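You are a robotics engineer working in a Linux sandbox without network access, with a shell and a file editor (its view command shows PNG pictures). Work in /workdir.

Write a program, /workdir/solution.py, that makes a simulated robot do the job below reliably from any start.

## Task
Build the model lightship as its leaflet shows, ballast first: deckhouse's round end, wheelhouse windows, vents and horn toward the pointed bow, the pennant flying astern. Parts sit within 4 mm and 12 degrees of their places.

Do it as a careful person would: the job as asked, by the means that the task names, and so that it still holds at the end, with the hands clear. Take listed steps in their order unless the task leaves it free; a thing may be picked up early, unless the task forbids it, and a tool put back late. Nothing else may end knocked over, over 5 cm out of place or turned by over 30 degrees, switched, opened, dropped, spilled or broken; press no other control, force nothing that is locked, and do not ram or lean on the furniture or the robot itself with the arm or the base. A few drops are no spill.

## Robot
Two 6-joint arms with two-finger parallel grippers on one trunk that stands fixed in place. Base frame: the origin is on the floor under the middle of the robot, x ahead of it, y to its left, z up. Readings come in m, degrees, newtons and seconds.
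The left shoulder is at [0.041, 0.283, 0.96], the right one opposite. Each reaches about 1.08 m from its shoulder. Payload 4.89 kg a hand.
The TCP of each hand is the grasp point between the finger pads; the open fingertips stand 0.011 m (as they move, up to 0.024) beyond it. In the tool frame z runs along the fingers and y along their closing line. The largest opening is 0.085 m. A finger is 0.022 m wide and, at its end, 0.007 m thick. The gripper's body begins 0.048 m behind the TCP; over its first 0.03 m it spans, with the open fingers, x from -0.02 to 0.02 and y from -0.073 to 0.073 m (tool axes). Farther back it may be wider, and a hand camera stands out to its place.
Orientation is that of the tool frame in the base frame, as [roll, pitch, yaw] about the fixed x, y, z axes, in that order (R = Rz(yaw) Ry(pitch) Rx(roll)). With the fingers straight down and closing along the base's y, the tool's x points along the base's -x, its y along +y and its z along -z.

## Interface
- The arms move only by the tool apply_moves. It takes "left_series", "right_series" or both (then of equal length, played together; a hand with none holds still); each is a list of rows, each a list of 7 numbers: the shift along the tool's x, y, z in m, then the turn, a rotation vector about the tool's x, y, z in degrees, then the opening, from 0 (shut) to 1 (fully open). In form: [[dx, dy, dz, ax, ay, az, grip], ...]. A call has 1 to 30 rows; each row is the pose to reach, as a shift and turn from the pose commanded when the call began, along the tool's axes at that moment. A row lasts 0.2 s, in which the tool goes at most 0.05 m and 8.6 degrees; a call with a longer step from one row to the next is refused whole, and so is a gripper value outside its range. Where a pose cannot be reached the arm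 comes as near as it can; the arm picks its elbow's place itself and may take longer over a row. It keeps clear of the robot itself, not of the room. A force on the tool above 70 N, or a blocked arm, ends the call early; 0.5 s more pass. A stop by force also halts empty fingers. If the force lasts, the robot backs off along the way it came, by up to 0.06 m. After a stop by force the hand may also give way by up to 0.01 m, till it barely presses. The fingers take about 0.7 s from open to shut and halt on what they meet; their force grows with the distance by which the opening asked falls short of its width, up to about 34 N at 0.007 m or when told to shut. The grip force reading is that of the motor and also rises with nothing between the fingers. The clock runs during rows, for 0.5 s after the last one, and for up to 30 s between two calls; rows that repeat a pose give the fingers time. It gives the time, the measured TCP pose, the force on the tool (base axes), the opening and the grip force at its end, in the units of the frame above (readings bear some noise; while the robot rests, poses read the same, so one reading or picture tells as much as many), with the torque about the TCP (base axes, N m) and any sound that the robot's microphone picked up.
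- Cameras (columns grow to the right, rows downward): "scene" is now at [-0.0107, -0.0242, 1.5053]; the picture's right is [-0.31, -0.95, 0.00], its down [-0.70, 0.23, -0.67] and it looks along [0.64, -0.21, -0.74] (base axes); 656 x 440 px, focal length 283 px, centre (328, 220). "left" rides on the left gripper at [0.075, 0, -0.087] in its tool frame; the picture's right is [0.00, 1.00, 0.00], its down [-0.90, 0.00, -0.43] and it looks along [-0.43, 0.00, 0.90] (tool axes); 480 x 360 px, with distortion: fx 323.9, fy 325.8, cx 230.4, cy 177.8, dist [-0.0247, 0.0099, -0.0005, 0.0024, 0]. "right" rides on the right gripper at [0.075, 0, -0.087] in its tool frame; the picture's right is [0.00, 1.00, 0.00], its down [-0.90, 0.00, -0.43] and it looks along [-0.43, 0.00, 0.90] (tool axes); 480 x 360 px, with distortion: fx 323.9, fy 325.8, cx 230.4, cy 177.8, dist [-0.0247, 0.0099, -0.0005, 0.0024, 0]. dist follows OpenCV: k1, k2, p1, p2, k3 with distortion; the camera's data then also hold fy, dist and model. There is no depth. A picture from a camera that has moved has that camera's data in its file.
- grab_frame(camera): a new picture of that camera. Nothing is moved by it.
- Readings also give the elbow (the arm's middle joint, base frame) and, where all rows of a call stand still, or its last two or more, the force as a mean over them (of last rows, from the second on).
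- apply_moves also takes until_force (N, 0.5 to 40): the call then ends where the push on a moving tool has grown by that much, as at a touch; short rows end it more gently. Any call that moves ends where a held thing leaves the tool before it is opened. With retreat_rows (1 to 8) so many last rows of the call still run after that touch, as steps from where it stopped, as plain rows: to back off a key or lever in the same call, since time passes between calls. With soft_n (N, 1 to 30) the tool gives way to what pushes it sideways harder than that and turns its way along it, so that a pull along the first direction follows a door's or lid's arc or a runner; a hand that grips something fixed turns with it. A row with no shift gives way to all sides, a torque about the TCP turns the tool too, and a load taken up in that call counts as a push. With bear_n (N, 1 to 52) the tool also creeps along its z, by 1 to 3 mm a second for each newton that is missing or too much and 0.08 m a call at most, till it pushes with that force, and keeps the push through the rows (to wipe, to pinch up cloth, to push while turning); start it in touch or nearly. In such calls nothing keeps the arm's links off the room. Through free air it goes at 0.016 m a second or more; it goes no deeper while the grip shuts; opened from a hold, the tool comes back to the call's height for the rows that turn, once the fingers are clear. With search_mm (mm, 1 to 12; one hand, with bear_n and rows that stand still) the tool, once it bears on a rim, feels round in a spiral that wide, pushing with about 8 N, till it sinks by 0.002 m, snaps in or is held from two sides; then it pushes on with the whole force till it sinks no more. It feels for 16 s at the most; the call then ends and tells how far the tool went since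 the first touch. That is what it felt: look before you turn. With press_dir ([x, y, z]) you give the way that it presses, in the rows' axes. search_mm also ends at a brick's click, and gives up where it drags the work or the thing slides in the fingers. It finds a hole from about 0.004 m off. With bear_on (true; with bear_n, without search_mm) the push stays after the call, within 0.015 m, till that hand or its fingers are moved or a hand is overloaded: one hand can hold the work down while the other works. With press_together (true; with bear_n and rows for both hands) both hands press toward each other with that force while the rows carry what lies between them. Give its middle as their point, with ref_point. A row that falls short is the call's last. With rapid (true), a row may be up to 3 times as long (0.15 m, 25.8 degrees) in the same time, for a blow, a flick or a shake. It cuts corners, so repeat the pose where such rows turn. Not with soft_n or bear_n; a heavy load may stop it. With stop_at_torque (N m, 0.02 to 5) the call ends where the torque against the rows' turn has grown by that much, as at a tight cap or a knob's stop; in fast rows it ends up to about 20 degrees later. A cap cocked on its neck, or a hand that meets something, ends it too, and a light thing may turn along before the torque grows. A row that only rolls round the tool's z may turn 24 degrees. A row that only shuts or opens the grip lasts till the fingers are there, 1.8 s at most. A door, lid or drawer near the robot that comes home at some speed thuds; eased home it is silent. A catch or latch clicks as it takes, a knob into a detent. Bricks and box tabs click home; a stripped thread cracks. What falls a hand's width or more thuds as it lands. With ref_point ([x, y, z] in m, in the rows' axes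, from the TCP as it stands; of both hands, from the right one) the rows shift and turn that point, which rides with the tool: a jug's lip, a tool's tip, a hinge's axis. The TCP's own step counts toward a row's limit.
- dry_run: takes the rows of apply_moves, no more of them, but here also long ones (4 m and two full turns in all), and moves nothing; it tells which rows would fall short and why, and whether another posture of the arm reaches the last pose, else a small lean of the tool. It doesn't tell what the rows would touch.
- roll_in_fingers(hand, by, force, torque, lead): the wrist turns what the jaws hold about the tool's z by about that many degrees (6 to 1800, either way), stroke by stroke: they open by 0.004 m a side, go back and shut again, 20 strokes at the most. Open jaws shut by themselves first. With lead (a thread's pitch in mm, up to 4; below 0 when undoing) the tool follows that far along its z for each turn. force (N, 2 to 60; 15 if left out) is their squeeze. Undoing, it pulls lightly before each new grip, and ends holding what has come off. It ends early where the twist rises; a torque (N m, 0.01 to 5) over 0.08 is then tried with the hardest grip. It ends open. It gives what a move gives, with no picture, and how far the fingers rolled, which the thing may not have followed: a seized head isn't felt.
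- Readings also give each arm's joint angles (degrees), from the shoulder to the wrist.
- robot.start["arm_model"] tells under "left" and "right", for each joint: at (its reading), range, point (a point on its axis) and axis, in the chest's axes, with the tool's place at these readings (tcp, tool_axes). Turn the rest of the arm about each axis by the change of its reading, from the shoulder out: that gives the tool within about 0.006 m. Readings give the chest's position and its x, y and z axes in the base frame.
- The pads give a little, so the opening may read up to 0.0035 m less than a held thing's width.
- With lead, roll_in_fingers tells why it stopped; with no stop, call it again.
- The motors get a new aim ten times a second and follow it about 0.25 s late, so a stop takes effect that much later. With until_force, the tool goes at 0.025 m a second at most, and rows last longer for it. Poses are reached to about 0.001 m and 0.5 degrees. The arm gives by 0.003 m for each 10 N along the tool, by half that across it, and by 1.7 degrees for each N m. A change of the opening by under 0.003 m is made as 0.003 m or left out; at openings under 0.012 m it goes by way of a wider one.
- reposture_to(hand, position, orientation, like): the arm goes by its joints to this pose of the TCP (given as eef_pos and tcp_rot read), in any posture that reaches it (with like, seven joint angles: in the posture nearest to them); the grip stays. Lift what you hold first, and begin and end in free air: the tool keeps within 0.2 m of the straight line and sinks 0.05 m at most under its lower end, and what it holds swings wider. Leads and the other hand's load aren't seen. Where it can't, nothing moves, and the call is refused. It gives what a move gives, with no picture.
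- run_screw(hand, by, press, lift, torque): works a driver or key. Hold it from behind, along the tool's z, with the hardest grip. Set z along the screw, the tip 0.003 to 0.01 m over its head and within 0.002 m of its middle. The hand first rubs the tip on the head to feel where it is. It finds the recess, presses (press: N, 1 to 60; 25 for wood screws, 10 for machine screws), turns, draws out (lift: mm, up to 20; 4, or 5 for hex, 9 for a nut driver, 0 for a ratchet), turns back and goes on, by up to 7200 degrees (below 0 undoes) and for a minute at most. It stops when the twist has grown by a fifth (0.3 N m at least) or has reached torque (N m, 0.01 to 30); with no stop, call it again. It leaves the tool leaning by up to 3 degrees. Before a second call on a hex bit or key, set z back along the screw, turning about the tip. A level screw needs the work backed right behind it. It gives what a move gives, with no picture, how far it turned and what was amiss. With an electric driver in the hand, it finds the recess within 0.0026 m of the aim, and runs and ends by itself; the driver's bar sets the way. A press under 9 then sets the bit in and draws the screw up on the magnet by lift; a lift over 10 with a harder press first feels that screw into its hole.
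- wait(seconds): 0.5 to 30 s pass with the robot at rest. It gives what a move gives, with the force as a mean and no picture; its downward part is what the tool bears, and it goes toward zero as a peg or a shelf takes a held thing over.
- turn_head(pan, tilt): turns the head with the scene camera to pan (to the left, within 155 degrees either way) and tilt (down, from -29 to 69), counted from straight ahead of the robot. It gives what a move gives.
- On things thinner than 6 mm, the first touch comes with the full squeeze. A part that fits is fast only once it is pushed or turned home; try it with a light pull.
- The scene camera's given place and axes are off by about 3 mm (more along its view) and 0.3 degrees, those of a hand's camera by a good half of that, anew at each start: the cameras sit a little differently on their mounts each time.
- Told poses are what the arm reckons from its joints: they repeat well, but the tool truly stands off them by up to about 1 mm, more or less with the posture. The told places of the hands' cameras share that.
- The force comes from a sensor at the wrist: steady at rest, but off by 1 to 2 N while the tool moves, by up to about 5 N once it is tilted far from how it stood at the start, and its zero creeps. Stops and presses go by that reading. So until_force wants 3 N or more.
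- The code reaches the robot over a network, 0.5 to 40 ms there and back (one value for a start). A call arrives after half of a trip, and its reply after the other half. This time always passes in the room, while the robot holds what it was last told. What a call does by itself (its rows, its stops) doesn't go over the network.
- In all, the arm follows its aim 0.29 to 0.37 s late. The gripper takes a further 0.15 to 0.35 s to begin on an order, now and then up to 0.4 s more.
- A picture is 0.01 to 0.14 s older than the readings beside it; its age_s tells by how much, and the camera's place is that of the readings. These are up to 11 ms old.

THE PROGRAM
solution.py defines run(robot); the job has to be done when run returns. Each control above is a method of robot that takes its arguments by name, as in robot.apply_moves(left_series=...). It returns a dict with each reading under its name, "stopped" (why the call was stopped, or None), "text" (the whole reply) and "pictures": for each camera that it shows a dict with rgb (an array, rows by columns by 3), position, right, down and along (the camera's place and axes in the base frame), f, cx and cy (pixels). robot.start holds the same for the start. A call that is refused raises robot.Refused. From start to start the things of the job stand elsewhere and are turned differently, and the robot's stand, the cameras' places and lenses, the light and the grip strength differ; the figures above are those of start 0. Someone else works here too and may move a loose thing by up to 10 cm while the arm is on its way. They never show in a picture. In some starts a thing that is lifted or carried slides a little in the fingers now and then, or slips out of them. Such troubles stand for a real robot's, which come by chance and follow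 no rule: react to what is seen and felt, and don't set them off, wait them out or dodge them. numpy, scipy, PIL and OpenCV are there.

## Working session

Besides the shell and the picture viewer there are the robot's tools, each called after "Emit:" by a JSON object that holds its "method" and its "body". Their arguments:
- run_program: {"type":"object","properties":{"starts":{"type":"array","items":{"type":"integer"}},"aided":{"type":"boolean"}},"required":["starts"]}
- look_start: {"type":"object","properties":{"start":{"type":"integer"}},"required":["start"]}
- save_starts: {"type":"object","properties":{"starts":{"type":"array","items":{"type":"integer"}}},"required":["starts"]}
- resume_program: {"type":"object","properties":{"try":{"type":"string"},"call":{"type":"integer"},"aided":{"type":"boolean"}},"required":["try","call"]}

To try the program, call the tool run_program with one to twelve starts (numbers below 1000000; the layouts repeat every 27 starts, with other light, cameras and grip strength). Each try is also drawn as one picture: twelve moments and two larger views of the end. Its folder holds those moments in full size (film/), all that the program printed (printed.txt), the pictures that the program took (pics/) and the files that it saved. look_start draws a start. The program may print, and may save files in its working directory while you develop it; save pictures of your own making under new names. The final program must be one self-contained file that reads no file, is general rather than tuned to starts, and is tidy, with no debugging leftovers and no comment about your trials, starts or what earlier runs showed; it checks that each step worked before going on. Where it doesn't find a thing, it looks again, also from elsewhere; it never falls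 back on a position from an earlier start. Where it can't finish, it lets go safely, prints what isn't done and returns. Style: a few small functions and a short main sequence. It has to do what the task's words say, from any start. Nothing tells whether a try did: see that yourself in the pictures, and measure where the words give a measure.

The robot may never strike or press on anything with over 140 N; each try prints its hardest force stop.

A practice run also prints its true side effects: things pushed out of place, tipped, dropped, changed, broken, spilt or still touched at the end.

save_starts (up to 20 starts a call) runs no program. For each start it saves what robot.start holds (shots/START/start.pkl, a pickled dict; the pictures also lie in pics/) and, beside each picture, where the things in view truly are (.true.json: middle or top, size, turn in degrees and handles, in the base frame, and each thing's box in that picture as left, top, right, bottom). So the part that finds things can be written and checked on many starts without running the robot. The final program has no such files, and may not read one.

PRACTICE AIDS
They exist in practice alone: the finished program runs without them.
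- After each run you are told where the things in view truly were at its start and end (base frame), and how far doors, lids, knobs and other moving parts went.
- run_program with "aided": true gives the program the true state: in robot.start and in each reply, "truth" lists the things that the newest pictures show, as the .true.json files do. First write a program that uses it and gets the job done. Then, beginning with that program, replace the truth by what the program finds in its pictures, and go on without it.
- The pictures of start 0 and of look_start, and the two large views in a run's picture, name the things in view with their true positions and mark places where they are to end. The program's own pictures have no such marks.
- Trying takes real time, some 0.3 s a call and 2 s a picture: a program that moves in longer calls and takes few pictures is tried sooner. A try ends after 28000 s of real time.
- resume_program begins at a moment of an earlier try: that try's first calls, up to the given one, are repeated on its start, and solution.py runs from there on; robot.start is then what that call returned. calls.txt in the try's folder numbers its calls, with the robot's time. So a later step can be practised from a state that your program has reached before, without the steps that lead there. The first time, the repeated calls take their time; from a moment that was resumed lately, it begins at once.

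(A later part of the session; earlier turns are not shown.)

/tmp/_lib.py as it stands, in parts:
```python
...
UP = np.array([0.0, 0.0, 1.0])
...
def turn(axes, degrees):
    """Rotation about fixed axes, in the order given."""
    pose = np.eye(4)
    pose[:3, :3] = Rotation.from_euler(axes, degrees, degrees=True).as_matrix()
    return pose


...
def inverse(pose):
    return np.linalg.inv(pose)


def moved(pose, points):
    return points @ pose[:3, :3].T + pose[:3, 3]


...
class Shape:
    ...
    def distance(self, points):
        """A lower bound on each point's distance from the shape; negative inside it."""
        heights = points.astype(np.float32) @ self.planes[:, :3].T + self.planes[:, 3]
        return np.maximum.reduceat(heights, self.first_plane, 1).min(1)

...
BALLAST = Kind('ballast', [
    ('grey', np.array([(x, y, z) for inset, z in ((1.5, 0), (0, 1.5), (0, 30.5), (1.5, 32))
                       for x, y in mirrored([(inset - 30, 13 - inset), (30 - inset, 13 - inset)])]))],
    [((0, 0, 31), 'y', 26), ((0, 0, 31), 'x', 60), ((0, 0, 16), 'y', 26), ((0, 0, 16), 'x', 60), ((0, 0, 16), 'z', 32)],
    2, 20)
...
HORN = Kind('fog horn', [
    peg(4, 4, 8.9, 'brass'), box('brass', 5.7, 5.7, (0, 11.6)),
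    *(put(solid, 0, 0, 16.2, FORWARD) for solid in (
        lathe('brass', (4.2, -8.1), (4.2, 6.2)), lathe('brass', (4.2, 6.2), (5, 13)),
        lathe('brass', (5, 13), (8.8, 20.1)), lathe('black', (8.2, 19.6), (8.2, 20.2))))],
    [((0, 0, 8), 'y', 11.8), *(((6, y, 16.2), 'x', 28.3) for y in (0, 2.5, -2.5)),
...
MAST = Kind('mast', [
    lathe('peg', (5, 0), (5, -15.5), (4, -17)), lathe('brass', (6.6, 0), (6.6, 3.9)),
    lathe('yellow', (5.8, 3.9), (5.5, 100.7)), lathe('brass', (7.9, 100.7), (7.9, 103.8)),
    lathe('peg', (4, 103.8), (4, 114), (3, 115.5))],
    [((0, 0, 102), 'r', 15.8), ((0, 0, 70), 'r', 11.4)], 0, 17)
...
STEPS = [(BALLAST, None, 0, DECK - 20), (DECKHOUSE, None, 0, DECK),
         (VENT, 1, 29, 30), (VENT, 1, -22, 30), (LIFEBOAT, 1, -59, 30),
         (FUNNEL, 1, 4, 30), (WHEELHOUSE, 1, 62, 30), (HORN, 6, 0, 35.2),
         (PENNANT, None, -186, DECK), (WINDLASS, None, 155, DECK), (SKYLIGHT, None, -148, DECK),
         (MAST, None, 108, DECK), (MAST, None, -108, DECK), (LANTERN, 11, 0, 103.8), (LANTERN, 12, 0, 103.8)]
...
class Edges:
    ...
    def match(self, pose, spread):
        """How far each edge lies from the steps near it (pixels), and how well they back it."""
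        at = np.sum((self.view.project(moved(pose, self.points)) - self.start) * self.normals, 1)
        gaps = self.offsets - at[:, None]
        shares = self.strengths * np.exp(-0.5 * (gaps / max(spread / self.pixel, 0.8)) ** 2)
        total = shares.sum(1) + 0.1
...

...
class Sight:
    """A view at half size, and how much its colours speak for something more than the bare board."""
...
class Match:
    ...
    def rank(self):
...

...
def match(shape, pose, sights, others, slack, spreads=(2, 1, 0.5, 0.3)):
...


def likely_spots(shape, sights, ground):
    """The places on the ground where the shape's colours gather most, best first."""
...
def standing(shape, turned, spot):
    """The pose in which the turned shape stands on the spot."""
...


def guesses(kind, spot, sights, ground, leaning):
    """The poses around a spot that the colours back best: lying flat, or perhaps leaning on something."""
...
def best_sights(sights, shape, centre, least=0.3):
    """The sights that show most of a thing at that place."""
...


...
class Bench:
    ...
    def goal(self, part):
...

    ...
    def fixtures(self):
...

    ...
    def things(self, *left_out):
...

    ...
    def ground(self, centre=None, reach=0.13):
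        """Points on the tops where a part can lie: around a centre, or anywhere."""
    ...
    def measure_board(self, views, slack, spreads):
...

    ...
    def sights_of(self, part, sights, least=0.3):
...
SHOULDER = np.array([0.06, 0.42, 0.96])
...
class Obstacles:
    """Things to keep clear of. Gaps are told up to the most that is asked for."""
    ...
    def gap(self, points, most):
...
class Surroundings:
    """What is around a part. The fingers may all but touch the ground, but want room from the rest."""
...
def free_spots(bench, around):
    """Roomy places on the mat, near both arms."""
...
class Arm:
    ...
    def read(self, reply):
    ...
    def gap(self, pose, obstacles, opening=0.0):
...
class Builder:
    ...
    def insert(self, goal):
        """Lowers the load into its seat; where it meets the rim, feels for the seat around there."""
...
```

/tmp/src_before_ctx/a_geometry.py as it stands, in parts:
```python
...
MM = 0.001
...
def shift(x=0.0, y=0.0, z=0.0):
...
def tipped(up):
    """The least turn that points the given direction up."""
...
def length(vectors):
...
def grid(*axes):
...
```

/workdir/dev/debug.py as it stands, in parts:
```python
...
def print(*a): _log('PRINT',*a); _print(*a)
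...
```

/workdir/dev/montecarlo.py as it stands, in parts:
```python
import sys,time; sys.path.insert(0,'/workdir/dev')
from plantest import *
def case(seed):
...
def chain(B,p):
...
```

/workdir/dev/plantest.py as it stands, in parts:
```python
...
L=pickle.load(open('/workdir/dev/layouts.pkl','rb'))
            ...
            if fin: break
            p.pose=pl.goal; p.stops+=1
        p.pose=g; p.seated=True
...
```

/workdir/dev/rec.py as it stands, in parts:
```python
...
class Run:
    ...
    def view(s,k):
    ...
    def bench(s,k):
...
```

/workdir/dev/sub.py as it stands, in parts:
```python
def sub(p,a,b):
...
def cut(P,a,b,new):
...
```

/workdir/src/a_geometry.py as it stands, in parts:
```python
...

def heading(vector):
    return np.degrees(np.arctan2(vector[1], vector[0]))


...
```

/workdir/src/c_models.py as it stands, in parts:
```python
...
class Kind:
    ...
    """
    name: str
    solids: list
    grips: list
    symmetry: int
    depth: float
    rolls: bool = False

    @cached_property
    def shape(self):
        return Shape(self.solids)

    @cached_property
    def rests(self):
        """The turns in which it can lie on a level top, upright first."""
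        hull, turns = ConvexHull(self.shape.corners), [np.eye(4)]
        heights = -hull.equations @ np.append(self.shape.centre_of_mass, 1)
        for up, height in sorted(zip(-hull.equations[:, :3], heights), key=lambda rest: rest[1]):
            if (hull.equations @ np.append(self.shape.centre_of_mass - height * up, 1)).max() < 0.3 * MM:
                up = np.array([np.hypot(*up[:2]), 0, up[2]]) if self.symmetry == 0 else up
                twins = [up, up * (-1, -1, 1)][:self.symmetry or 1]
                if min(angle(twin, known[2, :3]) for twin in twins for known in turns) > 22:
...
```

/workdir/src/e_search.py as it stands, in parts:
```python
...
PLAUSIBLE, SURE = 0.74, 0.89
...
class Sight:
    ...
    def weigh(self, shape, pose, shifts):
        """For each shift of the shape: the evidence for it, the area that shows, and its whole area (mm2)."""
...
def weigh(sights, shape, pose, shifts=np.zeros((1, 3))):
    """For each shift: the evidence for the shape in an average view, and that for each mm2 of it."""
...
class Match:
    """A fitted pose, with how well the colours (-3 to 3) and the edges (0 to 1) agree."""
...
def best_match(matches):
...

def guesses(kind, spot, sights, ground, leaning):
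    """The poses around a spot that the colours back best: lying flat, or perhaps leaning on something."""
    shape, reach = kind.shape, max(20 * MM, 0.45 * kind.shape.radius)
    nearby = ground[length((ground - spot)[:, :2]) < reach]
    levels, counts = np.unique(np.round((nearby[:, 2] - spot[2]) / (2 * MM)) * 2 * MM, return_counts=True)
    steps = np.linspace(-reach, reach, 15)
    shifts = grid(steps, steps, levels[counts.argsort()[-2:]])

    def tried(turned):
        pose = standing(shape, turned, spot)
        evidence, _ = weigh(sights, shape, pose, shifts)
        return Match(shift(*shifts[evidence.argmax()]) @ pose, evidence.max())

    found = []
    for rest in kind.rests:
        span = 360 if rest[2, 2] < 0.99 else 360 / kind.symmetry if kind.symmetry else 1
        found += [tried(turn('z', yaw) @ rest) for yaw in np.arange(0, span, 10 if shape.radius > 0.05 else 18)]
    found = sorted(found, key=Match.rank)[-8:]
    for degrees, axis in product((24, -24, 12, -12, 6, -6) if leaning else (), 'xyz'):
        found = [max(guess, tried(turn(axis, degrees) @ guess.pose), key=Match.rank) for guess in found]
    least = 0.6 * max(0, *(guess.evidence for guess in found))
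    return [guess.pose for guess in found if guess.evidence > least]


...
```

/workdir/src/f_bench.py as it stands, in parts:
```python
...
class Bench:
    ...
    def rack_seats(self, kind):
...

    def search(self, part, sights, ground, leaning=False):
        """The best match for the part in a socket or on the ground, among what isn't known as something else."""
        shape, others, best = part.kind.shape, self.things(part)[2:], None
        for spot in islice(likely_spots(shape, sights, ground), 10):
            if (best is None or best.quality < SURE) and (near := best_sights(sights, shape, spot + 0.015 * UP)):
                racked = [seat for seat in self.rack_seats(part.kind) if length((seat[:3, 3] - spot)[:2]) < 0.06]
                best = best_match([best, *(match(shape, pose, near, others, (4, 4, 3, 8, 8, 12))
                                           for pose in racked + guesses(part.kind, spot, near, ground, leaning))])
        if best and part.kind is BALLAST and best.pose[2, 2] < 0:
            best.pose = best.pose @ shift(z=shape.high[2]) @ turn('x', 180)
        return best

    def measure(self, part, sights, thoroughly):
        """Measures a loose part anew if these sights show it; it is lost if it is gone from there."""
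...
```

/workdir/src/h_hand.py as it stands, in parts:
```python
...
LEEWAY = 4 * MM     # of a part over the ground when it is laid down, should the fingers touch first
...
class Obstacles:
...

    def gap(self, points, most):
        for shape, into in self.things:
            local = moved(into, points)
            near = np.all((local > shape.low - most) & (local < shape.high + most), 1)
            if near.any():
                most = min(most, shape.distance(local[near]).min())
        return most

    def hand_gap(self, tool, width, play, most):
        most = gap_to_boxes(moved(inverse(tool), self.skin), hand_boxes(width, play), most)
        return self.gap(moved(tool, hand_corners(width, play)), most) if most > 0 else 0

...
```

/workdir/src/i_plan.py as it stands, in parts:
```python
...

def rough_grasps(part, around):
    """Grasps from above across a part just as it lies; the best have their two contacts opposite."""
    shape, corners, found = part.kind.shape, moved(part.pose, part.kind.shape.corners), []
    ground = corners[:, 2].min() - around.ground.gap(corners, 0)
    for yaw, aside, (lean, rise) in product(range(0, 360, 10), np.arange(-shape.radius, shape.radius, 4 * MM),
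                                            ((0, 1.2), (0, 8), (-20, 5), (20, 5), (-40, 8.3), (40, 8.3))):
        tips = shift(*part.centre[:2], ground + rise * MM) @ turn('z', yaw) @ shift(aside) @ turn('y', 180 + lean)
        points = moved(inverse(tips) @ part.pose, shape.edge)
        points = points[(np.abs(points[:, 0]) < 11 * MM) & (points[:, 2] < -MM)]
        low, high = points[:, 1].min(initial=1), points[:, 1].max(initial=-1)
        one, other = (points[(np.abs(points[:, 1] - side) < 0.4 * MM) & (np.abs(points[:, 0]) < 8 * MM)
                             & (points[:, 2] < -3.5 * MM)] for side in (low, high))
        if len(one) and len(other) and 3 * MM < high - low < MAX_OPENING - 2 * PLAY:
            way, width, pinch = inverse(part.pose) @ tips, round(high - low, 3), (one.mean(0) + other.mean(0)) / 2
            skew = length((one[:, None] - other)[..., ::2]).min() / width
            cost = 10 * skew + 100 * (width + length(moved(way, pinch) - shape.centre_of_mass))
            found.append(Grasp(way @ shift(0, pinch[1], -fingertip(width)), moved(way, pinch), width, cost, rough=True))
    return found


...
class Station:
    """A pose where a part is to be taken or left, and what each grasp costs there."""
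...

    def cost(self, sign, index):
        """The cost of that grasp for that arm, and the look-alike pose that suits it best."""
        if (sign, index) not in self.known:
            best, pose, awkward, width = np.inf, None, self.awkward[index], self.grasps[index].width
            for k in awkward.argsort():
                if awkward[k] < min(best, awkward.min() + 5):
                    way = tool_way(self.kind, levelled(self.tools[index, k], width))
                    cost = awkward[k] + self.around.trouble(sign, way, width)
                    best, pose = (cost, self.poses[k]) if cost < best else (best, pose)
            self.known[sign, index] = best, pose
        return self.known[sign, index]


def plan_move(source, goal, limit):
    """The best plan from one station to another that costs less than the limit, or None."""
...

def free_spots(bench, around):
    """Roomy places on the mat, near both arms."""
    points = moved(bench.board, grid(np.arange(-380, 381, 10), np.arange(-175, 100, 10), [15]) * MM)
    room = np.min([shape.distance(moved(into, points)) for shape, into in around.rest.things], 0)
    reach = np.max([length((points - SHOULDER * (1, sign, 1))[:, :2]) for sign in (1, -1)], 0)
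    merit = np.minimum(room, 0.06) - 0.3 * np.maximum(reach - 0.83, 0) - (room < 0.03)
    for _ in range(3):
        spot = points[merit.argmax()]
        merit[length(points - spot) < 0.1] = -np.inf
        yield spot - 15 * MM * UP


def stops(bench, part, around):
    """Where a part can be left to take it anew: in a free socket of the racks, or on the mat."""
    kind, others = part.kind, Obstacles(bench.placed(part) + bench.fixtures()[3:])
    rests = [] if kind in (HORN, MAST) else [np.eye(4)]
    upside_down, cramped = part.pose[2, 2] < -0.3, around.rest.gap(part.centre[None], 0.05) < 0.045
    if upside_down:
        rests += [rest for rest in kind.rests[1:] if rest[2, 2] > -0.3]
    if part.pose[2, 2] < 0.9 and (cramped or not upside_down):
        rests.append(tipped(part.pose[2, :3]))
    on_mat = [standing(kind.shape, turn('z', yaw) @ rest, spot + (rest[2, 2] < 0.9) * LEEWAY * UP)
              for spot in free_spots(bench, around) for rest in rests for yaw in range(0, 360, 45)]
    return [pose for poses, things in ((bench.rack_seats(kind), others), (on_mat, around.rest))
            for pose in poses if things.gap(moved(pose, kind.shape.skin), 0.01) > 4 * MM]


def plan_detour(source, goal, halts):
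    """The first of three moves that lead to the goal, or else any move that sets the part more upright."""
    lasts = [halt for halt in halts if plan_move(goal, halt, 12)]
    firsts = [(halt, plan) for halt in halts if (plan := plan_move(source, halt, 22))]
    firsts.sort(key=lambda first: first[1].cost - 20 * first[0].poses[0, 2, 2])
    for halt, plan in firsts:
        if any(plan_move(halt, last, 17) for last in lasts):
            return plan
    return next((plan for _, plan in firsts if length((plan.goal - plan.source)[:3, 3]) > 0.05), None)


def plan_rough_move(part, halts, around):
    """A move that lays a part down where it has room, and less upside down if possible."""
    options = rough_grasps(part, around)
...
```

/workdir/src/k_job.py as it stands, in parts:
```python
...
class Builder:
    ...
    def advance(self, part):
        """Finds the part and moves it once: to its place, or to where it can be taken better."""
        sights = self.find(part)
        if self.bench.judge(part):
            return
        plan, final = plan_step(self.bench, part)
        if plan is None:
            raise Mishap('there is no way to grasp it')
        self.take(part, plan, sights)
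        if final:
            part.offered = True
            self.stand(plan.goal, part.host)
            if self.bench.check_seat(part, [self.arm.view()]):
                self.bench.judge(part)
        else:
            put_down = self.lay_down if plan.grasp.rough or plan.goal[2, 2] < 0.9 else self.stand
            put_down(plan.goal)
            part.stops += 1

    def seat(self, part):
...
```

View /tmp/m.png

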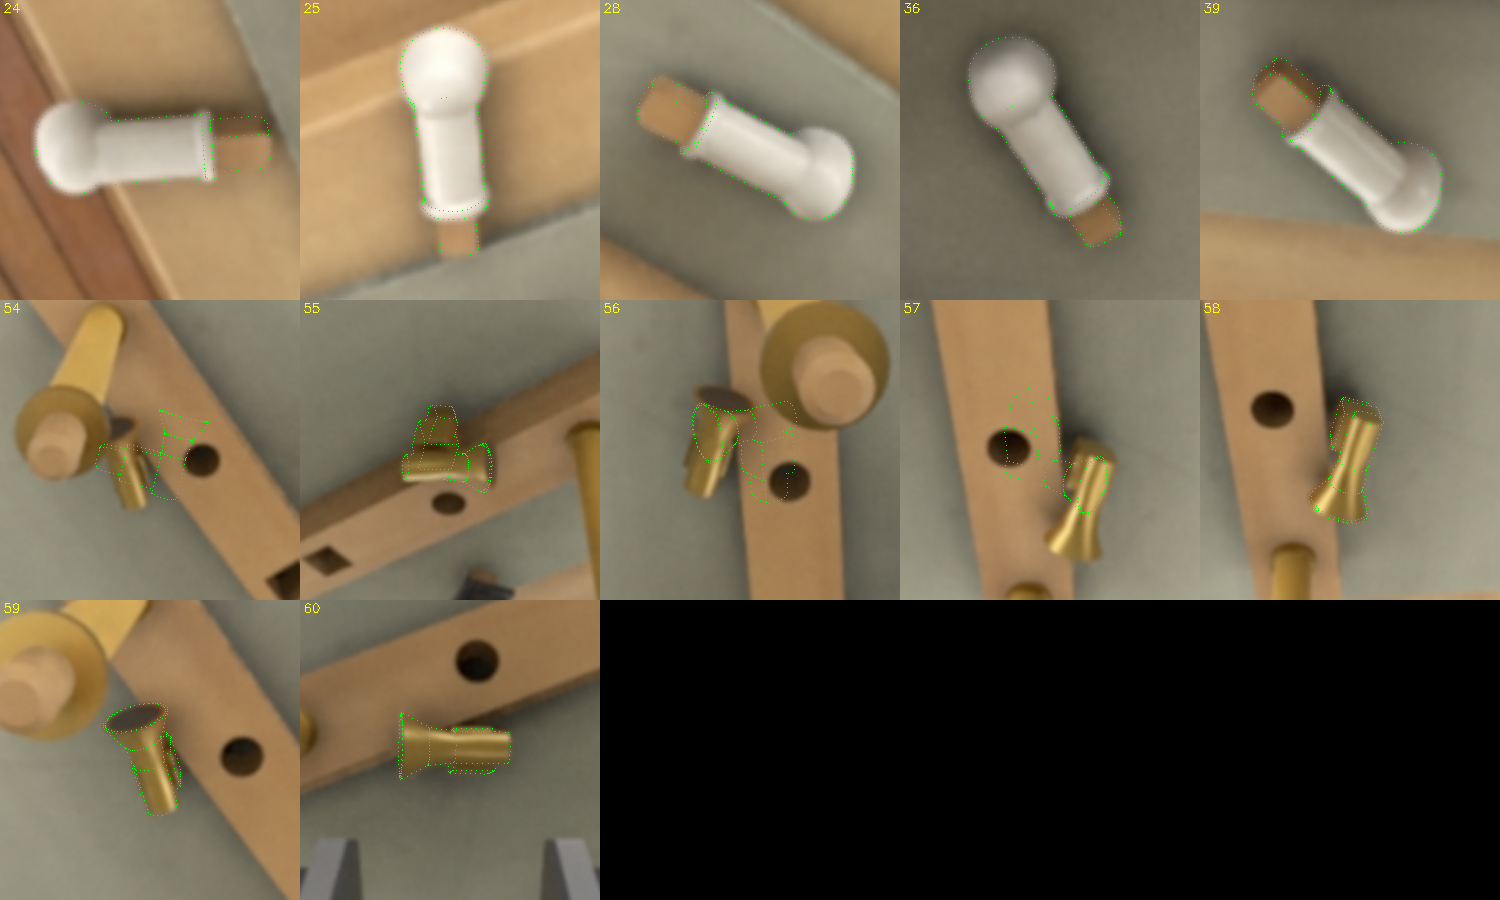

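```bash
cd /workdir && export OMP_NUM_THREADS=1; cat > dev/allrests.py <<'E'
"""every rest of every part, at a free spot"""
import sys; sys.path.insert(0,'/workdir/dev')
from montecarlo import *
s=int(sys.argv[1])
for i in map(int,sys.argv[2:]):
    k=STEPS[i][0]
    for r,rest in enumerate(k.rests):
        if r==0: continue
        B=bench(s); p=B.parts[i]
        for q in B.parts[:i]: q.pose=B.goal(q); q.seated=True
        spot=next(free_spots(B,Surroundings(B.things(p)))); p.pose=standing(k.shape,turn('z',20+70*r)@rest,spot); t=time.time()
        print(s,i,k.name,r,rest[2,:3].round(2),' | '.join(chain(B,p)),f'{time.time()-t:.0f}s',flush=True)
E
python3 dev/allrests.py 25 0 2 3 4 5 6 7 8 9 10 11 13 > /tmp/ar.txt &
python3 - <<'E'
import sys; sys.path.insert(0,'/workdir/dev')
from rec import *
R=Run('023_start213')
true=R.bench(60).parts[7].pose
for k in (54,56):
    B=R.bench(k); p=B.parts[7]; vs=[R.view(k),R.view(k+1)]; B.measure_board(vs,(1,1,1,.05,.05,.1),(2,1,.5))
    S=[Sight(v,B.fixtures(),np.array([105.,105,85])) for v in vs]; near=B.sights_of(p,S); sh=HORN.shape; G=B.ground(p.centre); L=lambda q:moved(inverse(B.board)@q,sh.middle)*1000
    m=match(sh,true,near,B.things(p)[2:],(4,4,3,8,8,12)); print('true',len(near),L(m.pose),m.evidence,m.quality,m.rank())
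    for spot in islice(likely_spots(sh,near,G),2):
        print('spot',moved(inverse(B.board),spot)*1000); nn=best_sights(near,sh,spot+.015*UP); print(len(nn))
        for g in guesses(HORN,spot,nn,G,True):
            m=match(sh,g,nn,B.things(p)[2:],(4,4,3,8,8,12)); print('  ',L(m.pose),m.pose[2,:3],round(m.evidence),round(m.quality,2),round(m.rank()),round(1000*Obstacles(B.things(p)[2:]).gap(moved(m.pose,sh.skin[sh.skin[:,2]>=0]),0),1))
E
wait; cat /tmp/ar.txt
```

```text
true 2 [341.91 -99.36  19.33] 617.4236935593933 0.8790383205161851 327.418607011991
spot [ 335. -100.    0.]
2
   [ 343.99 -110.38    5.85] [ 0.24 -0.97  0.09] 794 0.88 380 -9.9
   [ 335.03 -108.81    8.44] [ 0.26  0.96 -0.11] 747 0.66 175 -10.0
   [ 328.57 -114.15    0.27] [ 0.23 -0.97  0.08] 801 0.79 271 -10.0
   [ 327.49 -112.63    0.83] [-0.2   0.98 -0.01] 675 0.67 184 -6.9
   [ 342.32 -111.7     6.63] [ 0.02 -1.    0.06] 857 0.9 418 -10.0
   [ 330.94 -105.39   14.18] [ 0.22 -0.35 -0.91] 831 0.78 288 -9.3
   [ 330.94 -105.39   14.18] [ 0.22 -0.35 -0.91] 831 0.78 288 -9.3
   [ 327.57 -109.67    6.02] [0.23 0.97 0.09] 705 0.85 330 -10.0
spot [ 349.69 -109.89   20.  ]
2
   [ 342.46 -111.63    6.38] [ 0.02 -1.    0.07] 908 0.91 437 -10.0
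   [ 330.58 -105.24   14.06] [ 0.2  -0.35 -0.91] 822 0.77 275 -9.4
   [ 329.82 -112.08    2.74] [ 0.2  -0.98  0.02] 723 0.73 222 -9.9
   [ 335.08 -108.78    8.14] [ 0.26  0.96 -0.13] 747 0.66 174 -9.7
   [ 330.1  -112.21    2.51] [ 0.18 -0.97  0.14] 745 0.76 247 -9.4
   [ 337.38 -108.5    11.92] [ 0.22  0.96 -0.18] 419 0.56 92 -10.0
   [ 330.71 -112.15    2.56] [-0.25  0.97  0.04] 974 0.85 378 -8.3
   [ 327.68 -113.76    3.44] [0.25 0.94 0.21] 727 0.8 276 -9.5
true 2 [341.6  -99.59  19.25] 833.4913517250508 0.9010682098292753 381.48609686548446
spot [ 340. -100.    0.]
2
   [ 339.58 -112.99   11.66] [ 0.53 -0.85 -0.07] 727 0.73 237 -9.9
   [ 335.52 -112.58   10.86] [0.58 0.81 0.05] 679 0.65 176 -9.8
   [ 346.26 -110.39    9.26] [ 0.44  0.9  -0.04] 294 0.45 43 -10.0
   [ 335.33 -113.39    9.75] [ 0.48  0.86 -0.17] 895 0.7 221 -9.9
   [ 330.56 -106.74   13.24] [-0.09  0.99 -0.13] -395 0.0 -102 -10.0
   [ 331.77 -107.36    8.89] [0.22 0.97 0.08] 793 0.73 225 -9.9
   [ 346.1  -109.42    9.66] [ 0.08 -0.97  0.23] 921 0.84 337 -9.8
   [ 346.53 -109.26    9.83] [ 0.07 -0.98  0.17] 882 0.83 315 -9.6
spot [ 354.69 -109.89   20.  ]
2
   [ 329.5  -109.73   14.75] [ 0.33  0.91 -0.25] -471 0.0 -170 -9.9
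   [ 348.68 -112.46   11.72] [-0.12  0.97  0.23] -646 0.0 -85 -10.0
   [ 345.37 -109.73   10.62] [ 0.1  -0.97  0.21] 637 0.75 225 -9.8
   [ 337.2  -114.19    5.12] [0.06 0.97 0.22] 732 0.65 175 -9.9
   [ 344.8  -111.76    6.11] [ 0.39 -0.92  0.01] 806 0.81 316 -9.9
   [ 348.21 -109.02    7.78] [ 0.51 -0.85  0.1 ] 952 0.81 338 -9.5
   [ 339.83 -112.91   11.47] [ 0.52 -0.85 -0.02] 688 0.71 220 -9.9
   [ 347.89 -108.54    8.09] [ 0.23 -0.96  0.16] 798 0.7 202 -10.0
25 0 ballast 1 [ 0. -1.  0.] R7.0 w60/45,45 t0 | R1.9 w26/0,0 8s
25 0 ballast 2 [ 0.  0. -1.] R6.8 w26/45,45 t90 | L8.2 w26/45,45 11s
25 0 ballast 3 [-1. -0.  0.] R3.0 w32/0,0 t90 | L9.1 w26/30,60 9s
25 2 cowl vent 1 [-1.    0.    0.01] L6.3 w13/15,15 t90 | R10.2 w18/45,45 10s
25 2 cowl vent 2 [0.33 0.94 0.02] L4.8 w49/4,4 t89 | R8.6 w13/45,45 t0 | R1.3 w18/0,0 9s
25 2 cowl vent 3 [ 0.33 -0.94  0.02] R5.3 w13/4,4 t89 | L11.1 w15/24,75 8s
25 2 cowl vent 4 [ 1.   -0.    0.02] L3.1 w18/14,14 t89 | R6.4 w18/44,45 2s
25 2 cowl vent 5 [ 0.83 -0.56  0.02] R11.2 w13/44,45 t0 | R0.5 w15/0,0 3s
25 2 cowl vent 6 [0.83 0.56 0.02] L4.2 w13/5,5 t89 | R9.2 w13/29,60 t0 | R0.9 w15/0,0 12s
25 2 cowl vent 7 [-0.5   0.86  0.15] L14.2 w13/26,60 t0 | R0.2 w15/0,0 4s
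25 2 cowl vent 8 [-0.5  -0.86  0.15] L4.9 w13/6,6 t81 | L10.7 w15/35,60 7s
25 3 cowl vent 1 [-1.    0.    0.01] L6.4 w13/15,15 t90 | L10.4 w18/45,45 8s
25 3 cowl vent 2 [0.33 0.94 0.02] L4.8 w49/4,4 t89 | R8.6 w13/45,45 t0 | R1.4 w18/0,0 9s
25 3 cowl vent 3 [ 0.33 -0.94  0.02] R5.1 w13/4,4 t89 | L13.1 w15/34,60 11s
25 3 cowl vent 4 [ 1.   -0.    0.02] L3.1 w18/14,14 t89 | R6.4 w18/44,45 2s
25 3 cowl vent 5 [ 0.83 -0.56  0.02] R11.2 w13/44,45 t0 | R0.5 w15/0,0 3s
25 3 cowl vent 6 [0.83 0.56 0.02] L4.2 w13/5,5 t89 | R9.3 w13/29,60 t0 | R0.9 w15/0,0 11s
25 3 cowl vent 7 [-0.5   0.86  0.15] L13.0 w13/21,60 t0 | R0.9 w15/0,0 4s
25 3 cowl vent 8 [-0.5  -0.86  0.15] R4.8 w13/6,6 t81 | L8.8 w15/35,60 6s
25 4 lifeboat 1 [0.   0.97 0.24] R8.5 w49/16,60 t0 | R4.8 w21/30,30 5s
25 4 lifeboat 2 [ 0.   -0.4  -0.91] NONE 8s
25 4 lifeboat 3 [-0.77 -0.    0.64] L3.6 w21/20,30 0s
25 5 funnel 1 [ 1.  0. -0.] R6.8 w22/45,45 2s
25 5 funnel 2 [ 0.  0. -1.] R5.8 w21/45,45 t90 | R5.1 w22/30,60 28s
25 6 wheelhouse 1 [-1.    0.    0.09] R4.4 w40/55,30 1s
25 6 wheelhouse 2 [1.   0.   0.09] R5.7 w40/25,60 0s
25 6 wheelhouse 3 [-0. -0. -1.] R7.0 w36/45,50 t85 | R4.1 w40/55,30 1s
25 6 wheelhouse 4 [0.   1.   0.09] R4.6 w36/40,45 t0 | R0.5 w40/0,0 2s
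25 6 wheelhouse 5 [ 0.   -1.    0.09] R4.8 w36/55,30 t0 | R0.5 w40/0,0 3s
25 6 wheelhouse 6 [0.   0.73 0.69] R2.9 w36/17,30 t0 | R0.5 w40/0,0 2s
25 6 wheelhouse 7 [ 0.   -0.73  0.69] R5.6 w40/47,0 1s
25 7 fog horn 1 [0.12 0.99 0.  ] R3.1 w28/7,7 t90 | R8.9 w28/31,60 t0 | R4.5 w12/0,0 12s
25 7 fog horn 2 [ 0.12 -0.99  0.  ] R3.8 w28/7,7 t90 | R8.1 w28/60,30 3s
25 7 fog horn 3 [ 0.16 -0.31 -0.94] L10.8 w12/28,45 t90 | L8.8 w28/16,75 5s
25 7 fog horn 4 [ 0.16  0.31 -0.94] L10.5 w12/28,45 t90 | R7.9 w28/45,45 t0 | R4.5 w12/0,0 24s
25 7 fog horn 5 [-0.69  0.    0.72] R7.4 w12/29,15 1s
25 7 fog horn 6 [-0.62  0.46  0.64] R7.1 w12/27,27 t51 | R7.6 w12/51,0 3s
25 7 fog horn 7 [-0.62 -0.46  0.64] L6.4 w12/27,27 t51 | R7.5 w12/51,0 4s
25 7 fog horn 8 [0.98 0.   0.2 ] L8.9 w12/11,11 t79 | L4.4 w12/11,11 t79 | L4.4 w12/11,11 t79 | L4.4 w12/11,11 t79 | L4.4 w12/11,11 t79 | NONE-LOOP 16s
25 7 fog horn 9 [-1.  0. -0.] R11.3 w12/45,45 3s
25 8 pennant 1 [0. 1. 0.] R4.0 w12/0,0 t90 | L8.1 w12/45,45 t0 | L2.6 w12/0,0 7s
25 8 pennant 2 [ 0. -1.  0.] R13.2 w12/45,45 t0 | L2.6 w12/0,0 2s
25 8 pennant 3 [-1.  0.  0.] L12.2 w12/45,45 t0 | L2.6 w12/0,0 2s
25 8 pennant 4 [-0.8  -0.58 -0.12] L4.1 w17/0,0 t97 | L3.3 w17/0,0 t97 | L3.3 w17/0,0 t97 | L3.3 w17/0,0 t97 | L3.3 w17/0,0 t97 | NONE-LOOP 22s
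25 8 pennant 5 [-0.8   0.58 -0.12] L4.1 w17/0,0 t97 | L13.2 w12/36,36 t97 | L13.2 w12/36,36 t97 | L13.2 w12/36,36 t97 | L13.2 w12/36,36 t97 | NONE-LOOP 24s
25 8 pennant 6 [0.89 0.   0.45] R6.4 w12/48,15 1s
25 8 pennant 7 [ 0.43  0.   -0.9 ] R9.1 w12/56,60 t90 | R8.1 w12/60,30 t0 | L2.6 w12/0,0 16s
25 8 pennant 8 [-0.  0. -1.] R7.0 w12/30,60 t90 | R8.1 w12/60,30 t0 | L2.6 w12/0,0 19s
25 9 windlass 1 [ 0.99  0.   -0.14] R2.4 w24/7,7 t98 | R8.3 w24/38,60 6s
25 9 windlass 2 [ 0.   -1.   -0.05] L8.0 w17/33,60 0s
25 9 windlass 3 [ 0.   -0.84  0.54] R3.4 w17/27,30 0s
25 9 windlass 4 [ 0.  0. -1.] R6.9 w22/30,57 t93 | R6.5 w17/48,45 4s
25 10 skylight 1 [ 0.   -0.46 -0.89] R8.2 w34/3,64 t86 | R5.0 w34/41,45 t0 | R2.2 w30/0,0 12s
25 10 skylight 2 [0.   1.   0.07] R5.3 w34/41,45 t0 | R2.2 w30/0,0 8s
25 10 skylight 3 [ 0.   -0.81  0.59] R2.4 w34/24,30 t0 | R2.2 w30/0,0 6s
25 10 skylight 4 [1.   0.   0.07] L5.5 w30/41,45 t0 | R1.9 w30/0,0 7s
25 10 skylight 5 [0.74 0.   0.67] L4.4 w30/48,0 1s
25 11 mast 1 [1.   0.   0.01] R2.3 w16/1,1 t89 | R4.9 w16/29,60 10s
25 11 mast 2 [ 0.  0. -1.] L6.6 w16/60,31 t89 | R4.9 w16/29,60 18s
25 13 lantern 1 [1.   0.   0.02] R6.1 w24/44,45 2s
25 13 lantern 2 [ 0.71  0.   -0.7 ] R4.9 w23/39,16 t89 | R4.9 w24/29,60 14s
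25 13 lantern 3 [ 0.  0. -1.] R6.5 w23/60,31 t89 | L4.7 w24/44,45 76s
```

```bash
cd /workdir && export OMP_NUM_THREADS=1; python3 - <<'E'
exec(open('/workdir/dev/sub.py').read())
P='/workdir/src/i_plan.py'
sub('src/i_plan.py',"def rough_grasps(part, around):","def rough_grasps(part):")
sub('src/i_plan.py',"""    shape, corners, found = part.kind.shape, moved(part.pose, part.kind.shape.corners), []
    ground = corners[:, 2].min() - around.ground.gap(corners, 0)
""","""    shape, found = part.kind.shape, []
    ground = moved(part.pose, shape.corners)[:, 2].min()
""")
sub('src/i_plan.py','''    def cost(self, sign, index):''','''    @cached_property
    def arrival(self):
        """The station as a place to leave the part, which may be a little higher if it is to lie."""
        return self if upright(self.poses[0]) else Station(self.kind, shift(z=LEEWAY) @ self.poses[0], self.around)

    def cost(self, sign, index):''')
cut(P,'def free_spots',None,'''def free_spots(bench, around):
    """Roomy places on the mat, near both arms."""
    points = moved(bench.board, grid(np.arange(-380, 381, 10), np.arange(-175, 100, 10), [15]) * MM)
    room = around.rest.gaps(points, 0.06)
    reach = np.max([length((points - SHOULDER * (1, sign, 1))[:, :2]) for sign in (1, -1)], 0)
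    merit = room - 0.3 * np.maximum(reach - 0.83, 0) - (room < 0.03)
    for _ in range(3):
        spot = points[merit.argmax()]
        merit[length(points - spot) < 0.1] = -np.inf
        yield spot - 15 * MM * UP


def halts_in_racks(bench, part, around):
    """The free sockets in which a part can be left to take it anew."""
    kind, others = part.kind, Obstacles(bench.things(part)[3:])
    return [Station(kind, pose, around) for pose in bench.rack_seats(kind)
            if others.gap(moved(pose, kind.shape.skin), 0.01) > 4 * MM]


def halts_on_mat(kind, rests, spots, around):
    """The poses in which a part can be left at these spots to take it anew."""
    poses = [standing(kind.shape, turn('z', yaw) @ rest, spot)
             for spot, rest, yaw in product(spots, rests, range(0, 360, 45))]
    return [Station(kind, pose, around) for pose in poses
            if around.rest.gap(moved(pose, kind.shape.skin), 0.01) > 4 * MM]


def plan_stop(source, goal, halts, limit):
    """The first of two moves to the goal that each cost less than the limit, or None."""
    best = None
    for halt in halts:
        first = plan_move(source, halt.arrival, limit)
        second = first and plan_move(goal, halt, min(limit, 15))
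        if second:
            best, limit = first, max(first.cost, second.cost) - 1
    return best


def plan_detour(source, goal, halts):
    """The first move of the shortest chain of moves to the goal, or None. It is built from the goal back."""
    ends = {goal: 0}
    for _ in range(3):
        onward = {}
        for halt, (end, rest) in product(halts, ends.items()):
            if plan := plan_move(end, halt, min(14, onward.get(halt, np.inf) - rest)):
                onward[halt] = plan.cost + rest
        firsts = {plan.cost + onward[halt]: plan for halt in onward if (plan := plan_move(source, halt.arrival, 22))}
        if firsts:
            return firsts[min(firsts)]
        ends = {halt.arrival: onward[halt] for halt in sorted(onward, key=onward.get)[:24]}
        halts = [halt for halt in halts if halt not in onward]
    return None


def plan_rough_move(part, halts, around):
    """A move that just lays a part down where it has room, or None."""
    options = rough_grasps(part)
    source = Station(part.kind, part.pose, around, options)
    plans = [plan_move(source, Station(part.kind, halt.arrival.poses[0], around, options), 30)
             for halt in halts if upright(part.pose) or not upright(halt.poses[0])]
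    return min(filter(None, plans), key=lambda plan: plan.cost, default=None)


def plan_step(bench, part):
    """The next move for a part, and whether that seats it. It may take a stop on the way, each less gladly."""
    kind, around, impatience = part.kind, Surroundings(bench.things(part)), 2 * part.stops
    sunk = -around.ground.gap(moved(part.pose, kind.shape.corners), 0)
    part.pose = shift(z=sunk) @ part.pose
    source, goal = Station(kind, part.pose, around), Station(kind, bench.goal(part), around)
    direct = plan_move(source, goal, 14 + impatience)
    if direct and direct.cost < 8 + impatience:
        return direct, True
    spots = list(free_spots(bench, around))
    rests = ([] if kind in (HORN, MAST) else [np.eye(4)]) + ([] if upright(part.pose) else [tipped(part.pose[2, :3])])
    halts = halts_in_racks(bench, part, around) + halts_on_mat(kind, rests, spots, around)
    plan = plan_stop(source, goal, halts, direct.cost - 2 - impatience if direct else 20) or direct
    if plan:
        return plan, plan is direct
    halts += halts_on_mat(kind, [rest for rest in kind.rests[1:] if rest[2, 2] > -0.3], spots[:2], around)
    return plan_detour(source, goal, halts) or plan_rough_move(part, halts, around), False

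''')
sub('src/a_geometry.py','def heading(vector):','''def upright(pose):
    return pose[2, 2] > 0.9


def heading(vector):''')
sub('src/k_job.py',"put_down = self.lay_down if plan.grasp.rough or plan.goal[2, 2] < 0.9 else self.stand","put_down = self.stand if upright(plan.goal) and not plan.grasp.rough else self.lay_down")
cut('/workdir/src/h_hand.py','    def gap(self, points','    def hand_gap','''    def gaps(self, points, most):
        gaps = np.full(len(points), most, float)
        for shape, into in self.things:
            local = moved(into, points)
            near = np.all((local > shape.low - most) & (local < shape.high + most), 1)
            if near.any():
                gaps[near] = np.minimum(gaps[near], shape.distance(local[near]))
        return gaps

    def gap(self, points, most):
        return self.gaps(points, most).min()

''')
# vision
sub('src/e_search.py',"def guesses(kind, spot, sights, ground, leaning):","def guesses(kind, spot, sights, ground, others, leaning):")
sub('src/e_search.py',"""        evidence, _ = weigh(sights, shape, pose, shifts)
        return Match(""","""        evidence, _ = weigh(sights, shape, pose, shifts)
        evidence[others.gaps(moved(pose, shape.centre_of_mass) + shifts, 4 * MM) < 3 * MM] = -np.inf
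        return Match(""")
cut('/workdir/src/f_bench.py','    def search','        if best and part.kind is BALLAST','''    def search(self, part, sights, ground, leaning=False):
        """The best match for the part in a socket or on the ground, among what isn't known as something else."""
        shape, others, best = part.kind.shape, self.things(part)[2:], None
        solid, body = Obstacles(others), shape.skin[shape.skin[:, 2] >= 0]
        for spot in islice(likely_spots(shape, sights, ground), 10):
            if (best is None or best.quality < SURE) and (near := best_sights(sights, shape, spot + 0.015 * UP)):
                racked = [seat for seat in self.rack_seats(part.kind) if length((seat[:3, 3] - spot)[:2]) < 0.06]
                found = [match(shape, pose, near, others, (4, 4, 3, 8, 8, 12))
                         for pose in racked + guesses(part.kind, spot, near, ground, solid, leaning)]
                best = best_match([best, *(m for m in found if solid.gap(moved(m.pose, body), 0) > -5 * MM)])
''')
for f in ('montecarlo','plantest'):
    sub(f'dev/{f}.py',"p.pose=pl.goal; p.stops+=1","p.pose=shift(z=0 if upright(pl.goal) else -LEEWAY)@pl.goal; p.stops+=1")
E
python3 dev/allrests.py 25 0 2 4 5 6 7 8 9 10 11 13 > /tmp/ar.txt &
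python3 - <<'E'
import sys,time; sys.path.insert(0,'/workdir/dev')
from rec import *
R=Run('023_start213')
for k in (54,56,58):
    B=R.bench(k); p=B.parts[7]; vs=[R.view(k),R.view(k+1)]; B.measure_board(vs,(1,1,1,.05,.05,.1),(2,1,.5))
    S=[Sight(v,B.fixtures(),np.array([105.,105,85])) for v in vs]; t=time.time(); B.measure(p,S,True); print(moved(inverse(B.board),p.centre)*1000,p.pose[2,:3],time.time()-t)
E
python3 dev/plantest.py 14 15 16 17 18 19 20 21 22 23 24 25 26 0 1 2 3 4 5 6 7 8 9 10 11 12 13
wait; cat /tmp/ar.txt | cut -d' ' -f3-
```

```text
[ 342.29 -111.68    7.1 ] [ 0.04 -1.   -0.01] 13.821758270263672
[341.52 -99.76  19.24] [ 0.14 -0.02  0.99] 1.6311068534851074
[341.25 -99.98  19.12] [ 0.14 -0.04  0.99] 1.5832712650299072
14 13s last L3.8/15,15 | boat L4.2/30,30 | ight L4.1/15,15
15 14s vent R4.5/30,30 | boat R4.2/30,30 | horn_ R1.3/1,1 [3s]->[0, -175, 13] | horn_ R5.0/44,0 | ight L1.9/30,30 [5s]->[-10, -175, 12] | ight R1.9/0,0
16 10s boat R4.1/30,30 | horn_ R1.7/1,1 [4s]->[-2, -129, 13] | horn_ R5.5/44,0
17 158s boat L4.7/0,0 [2s]->[-10, -175, 12] | boat L4.2/30,30 | ouse_ R4.0/40,45 | horn_ R7.1/7,7 [142s]->[-176, -167, 10] | horn_ R10.4/60,30 [6s]->[-300, -120, 20] | horn L4.4/30,30
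18 8s boat L4.3/30,30 | horn_ R5.2/44,0 | nant R4.3/0,0
19 20s last L3.9/15,15 | boat L4.2/30,30 | ouse_ L5.7/40,45 [2s]->[268, -120, 20] | ouse R0.5/0,0 | horn_ R5.4/44,0 | nant R4.2/15,15 | ight_ R3.8/41,45 [7s]->[-10, -175, 12] | ight L2.0/0,0
20 27s boat L4.1/30,30 | horn_ R15.3/52,45 [19s]->[-10, -167, 24] | horn_ L11.2/45,45
21 15s last R3.9/15,15 | boat R4.6/30,30 | horn_ R7.5/29,15 | ight L2.3/0,0 [6s]->[-237, -120, 20] | ight R2.3/0,0
22 12s boat R4.2/30,30 | nnel_ R7.8/30,60 | horn_ R11.2/60,30 [5s]->[-300, -120, 20] | horn L4.4/30,30
23 5s boat R5.6/30,30 | ouse_ R4.4/55,30 | horn_ R5.0/44,0
24 16s boat R4.2/30,30 | horn R7.9/22,15 [2s]->[-90, -120, 20] | horn R1.6/0,0 | ight L1.1/0,0 [8s]->[-237, -120, 20] | ight L2.3/0,0
25 14s vent_ R14.9/49,45 [5s]->[-230, -45, 12] | vent R1.3/0,0 | boat R4.2/30,30 | horn_ R7.6/44,0
26 13s boat L4.7/30,30 | horn_ R3.9/7,7 [5s]->[-5, -106, 10] | horn_ L11.1/16,75 | tern_ R4.6/44,45
0 227s last L3.9/15,15 | boat_ L4.5/13,14 [96s]->[-12, -178, 11] | boat_ R7.2/31,45 [4s]->[-10, -175, 12] | boat R4.1/30,30 | ouse_ R4.8/41,45 | horn_ R7.0/4,4 [111s]->[84, -167, 11] | horn_ L9.6/59,30 [3s]->[-300, -120, 20] | horn L4.5/30,30 | nant L4.6/15,15 | ight L2.0/15,15 [5s]->[-237, -120, 20] | ight L2.4/0,0
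Still running in the background as job /tmp/bash_jobs.1000/a977286382b0 (pid 4999).
```

```bash
cd /workdir; ls; cat /tmp/bash_jobs.1000/a977286382b0/rc 2>/dev/null; tail -60 /tmp/bash_jobs.1000/a977286382b0/stdout; echo ----; cat /tmp/ar.txt | tail -80; wc -l src/*.py; ps aux | grep python | head
```

```text
build.sh
dev
pics
runs
shots
solution.py
src
start0
tab.py
[ 342.29 -111.68    7.1 ] [ 0.04 -1.   -0.01] 13.821758270263672
[341.52 -99.76  19.24] [ 0.14 -0.02  0.99] 1.6311068534851074
[341.25 -99.98  19.12] [ 0.14 -0.04  0.99] 1.5832712650299072
14 13s last L3.8/15,15 | boat L4.2/30,30 | ight L4.1/15,15
15 14s vent R4.5/30,30 | boat R4.2/30,30 | horn_ R1.3/1,1 [3s]->[0, -175, 13] | horn_ R5.0/44,0 | ight L1.9/30,30 [5s]->[-10, -175, 12] | ight R1.9/0,0
16 10s boat R4.1/30,30 | horn_ R1.7/1,1 [4s]->[-2, -129, 13] | horn_ R5.5/44,0
17 158s boat L4.7/0,0 [2s]->[-10, -175, 12] | boat L4.2/30,30 | ouse_ R4.0/40,45 | horn_ R7.1/7,7 [142s]->[-176, -167, 10] | horn_ R10.4/60,30 [6s]->[-300, -120, 20] | horn L4.4/30,30
18 8s boat L4.3/30,30 | horn_ R5.2/44,0 | nant R4.3/0,0
19 20s last L3.9/15,15 | boat L4.2/30,30 | ouse_ L5.7/40,45 [2s]->[268, -120, 20] | ouse R0.5/0,0 | horn_ R5.4/44,0 | nant R4.2/15,15 | ight_ R3.8/41,45 [7s]->[-10, -175, 12] | ight L2.0/0,0
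20 27s boat L4.1/30,30 | horn_ R15.3/52,45 [19s]->[-10, -167, 24] | horn_ L11.2/45,45
21 15s last R3.9/15,15 | boat R4.6/30,30 | horn_ R7.5/29,15 | ight L2.3/0,0 [6s]->[-237, -120, 20] | ight R2.3/0,0
22 12s boat R4.2/30,30 | nnel_ R7.8/30,60 | horn_ R11.2/60,30 [5s]->[-300, -120, 20] | horn L4.4/30,30
23 5s boat R5.6/30,30 | ouse_ R4.4/55,30 | horn_ R5.0/44,0
24 16s boat R4.2/30,30 | horn R7.9/22,15 [2s]->[-90, -120, 20] | horn R1.6/0,0 | ight L1.1/0,0 [8s]->[-237, -120, 20] | ight L2.3/0,0
25 14s vent_ R14.9/49,45 [5s]->[-230, -45, 12] | vent R1.3/0,0 | boat R4.2/30,30 | horn_ R7.6/44,0
26 13s boat L4.7/30,30 | horn_ R3.9/7,7 [5s]->[-5, -106, 10] | horn_ L11.1/16,75 | tern_ R4.6/44,45
0 227s last L3.9/15,15 | boat_ L4.5/13,14 [96s]->[-12, -178, 11] | boat_ R7.2/31,45 [4s]->[-10, -175, 12] | boat R4.1/30,30 | ouse_ R4.8/41,45 | horn_ R7.0/4,4 [111s]->[84, -167, 11] | horn_ L9.6/59,30 [3s]->[-300, -120, 20] | horn L4.5/30,30 | nant L4.6/15,15 | ight L2.0/15,15 [5s]->[-237, -120, 20] | ight L2.4/0,0
1 10s boat R4.1/30,30 | ouse_ R6.4/40,45 | horn_ R1.2/1,1 [4s]->[0, -175, 13] | horn_ R5.1/44,0 | nant L6.5/15,15
2 8s vent L4.2/0,0 | boat L4.9/30,30 | horn_ R1.6/16,16 [3s]->[0, -176, 13] | horn_ R5.1/44,0
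----
25 0 ballast 1 [ 0. -1.  0.] R7.1 w60/45,45 t0 | R1.9 w26/0,0 9s
25 0 ballast 2 [ 0.  0. -1.] R6.9 w26/45,45 t90 | R9.6 w26/45,45 19s
25 0 ballast 3 [-1. -0.  0.] R3.0 w32/0,0 t90 | L9.1 w26/30,60 10s
25 2 cowl vent 1 [-1.    0.    0.01] L6.3 w13/15,15 t90 | R11.3 w13/60,30 t0 | R0.3 w15/0,0 220s
25 2 cowl vent 2 [0.33 0.94 0.02] R10.3 w49/11,60 t89 | R7.6 w18/44,45 18s
25 2 cowl vent 3 [ 0.33 -0.94  0.02] R4.9 w13/4,4 t89 | L10.9 w13/44,45 t0 | R0.3 w15/0,0 218s
25 2 cowl vent 4 [ 1.   -0.    0.02] L1.6 w18/1,1 t89 | R7.2 w18/44,45 4s
25 2 cowl vent 5 [ 0.83 -0.56  0.02] R11.2 w13/44,45 t0 | R0.5 w15/0,0 4s
   92 src/a_geometry.py
  144 src/b_shapes.py
  171 src/c_models.py
  122 src/d_vision.py
  168 src/e_search.py
  169 src/f_bench.py
   49 src/g_kinematics.py
   70 src/h_hand.py
  240 src/i_plan.py
  196 src/j_arm.py
  325 src/k_job.py
 1746 total
agent     5031  0.0  0.0   4320  2608 ?        S    08:03   0:00 grep python
```

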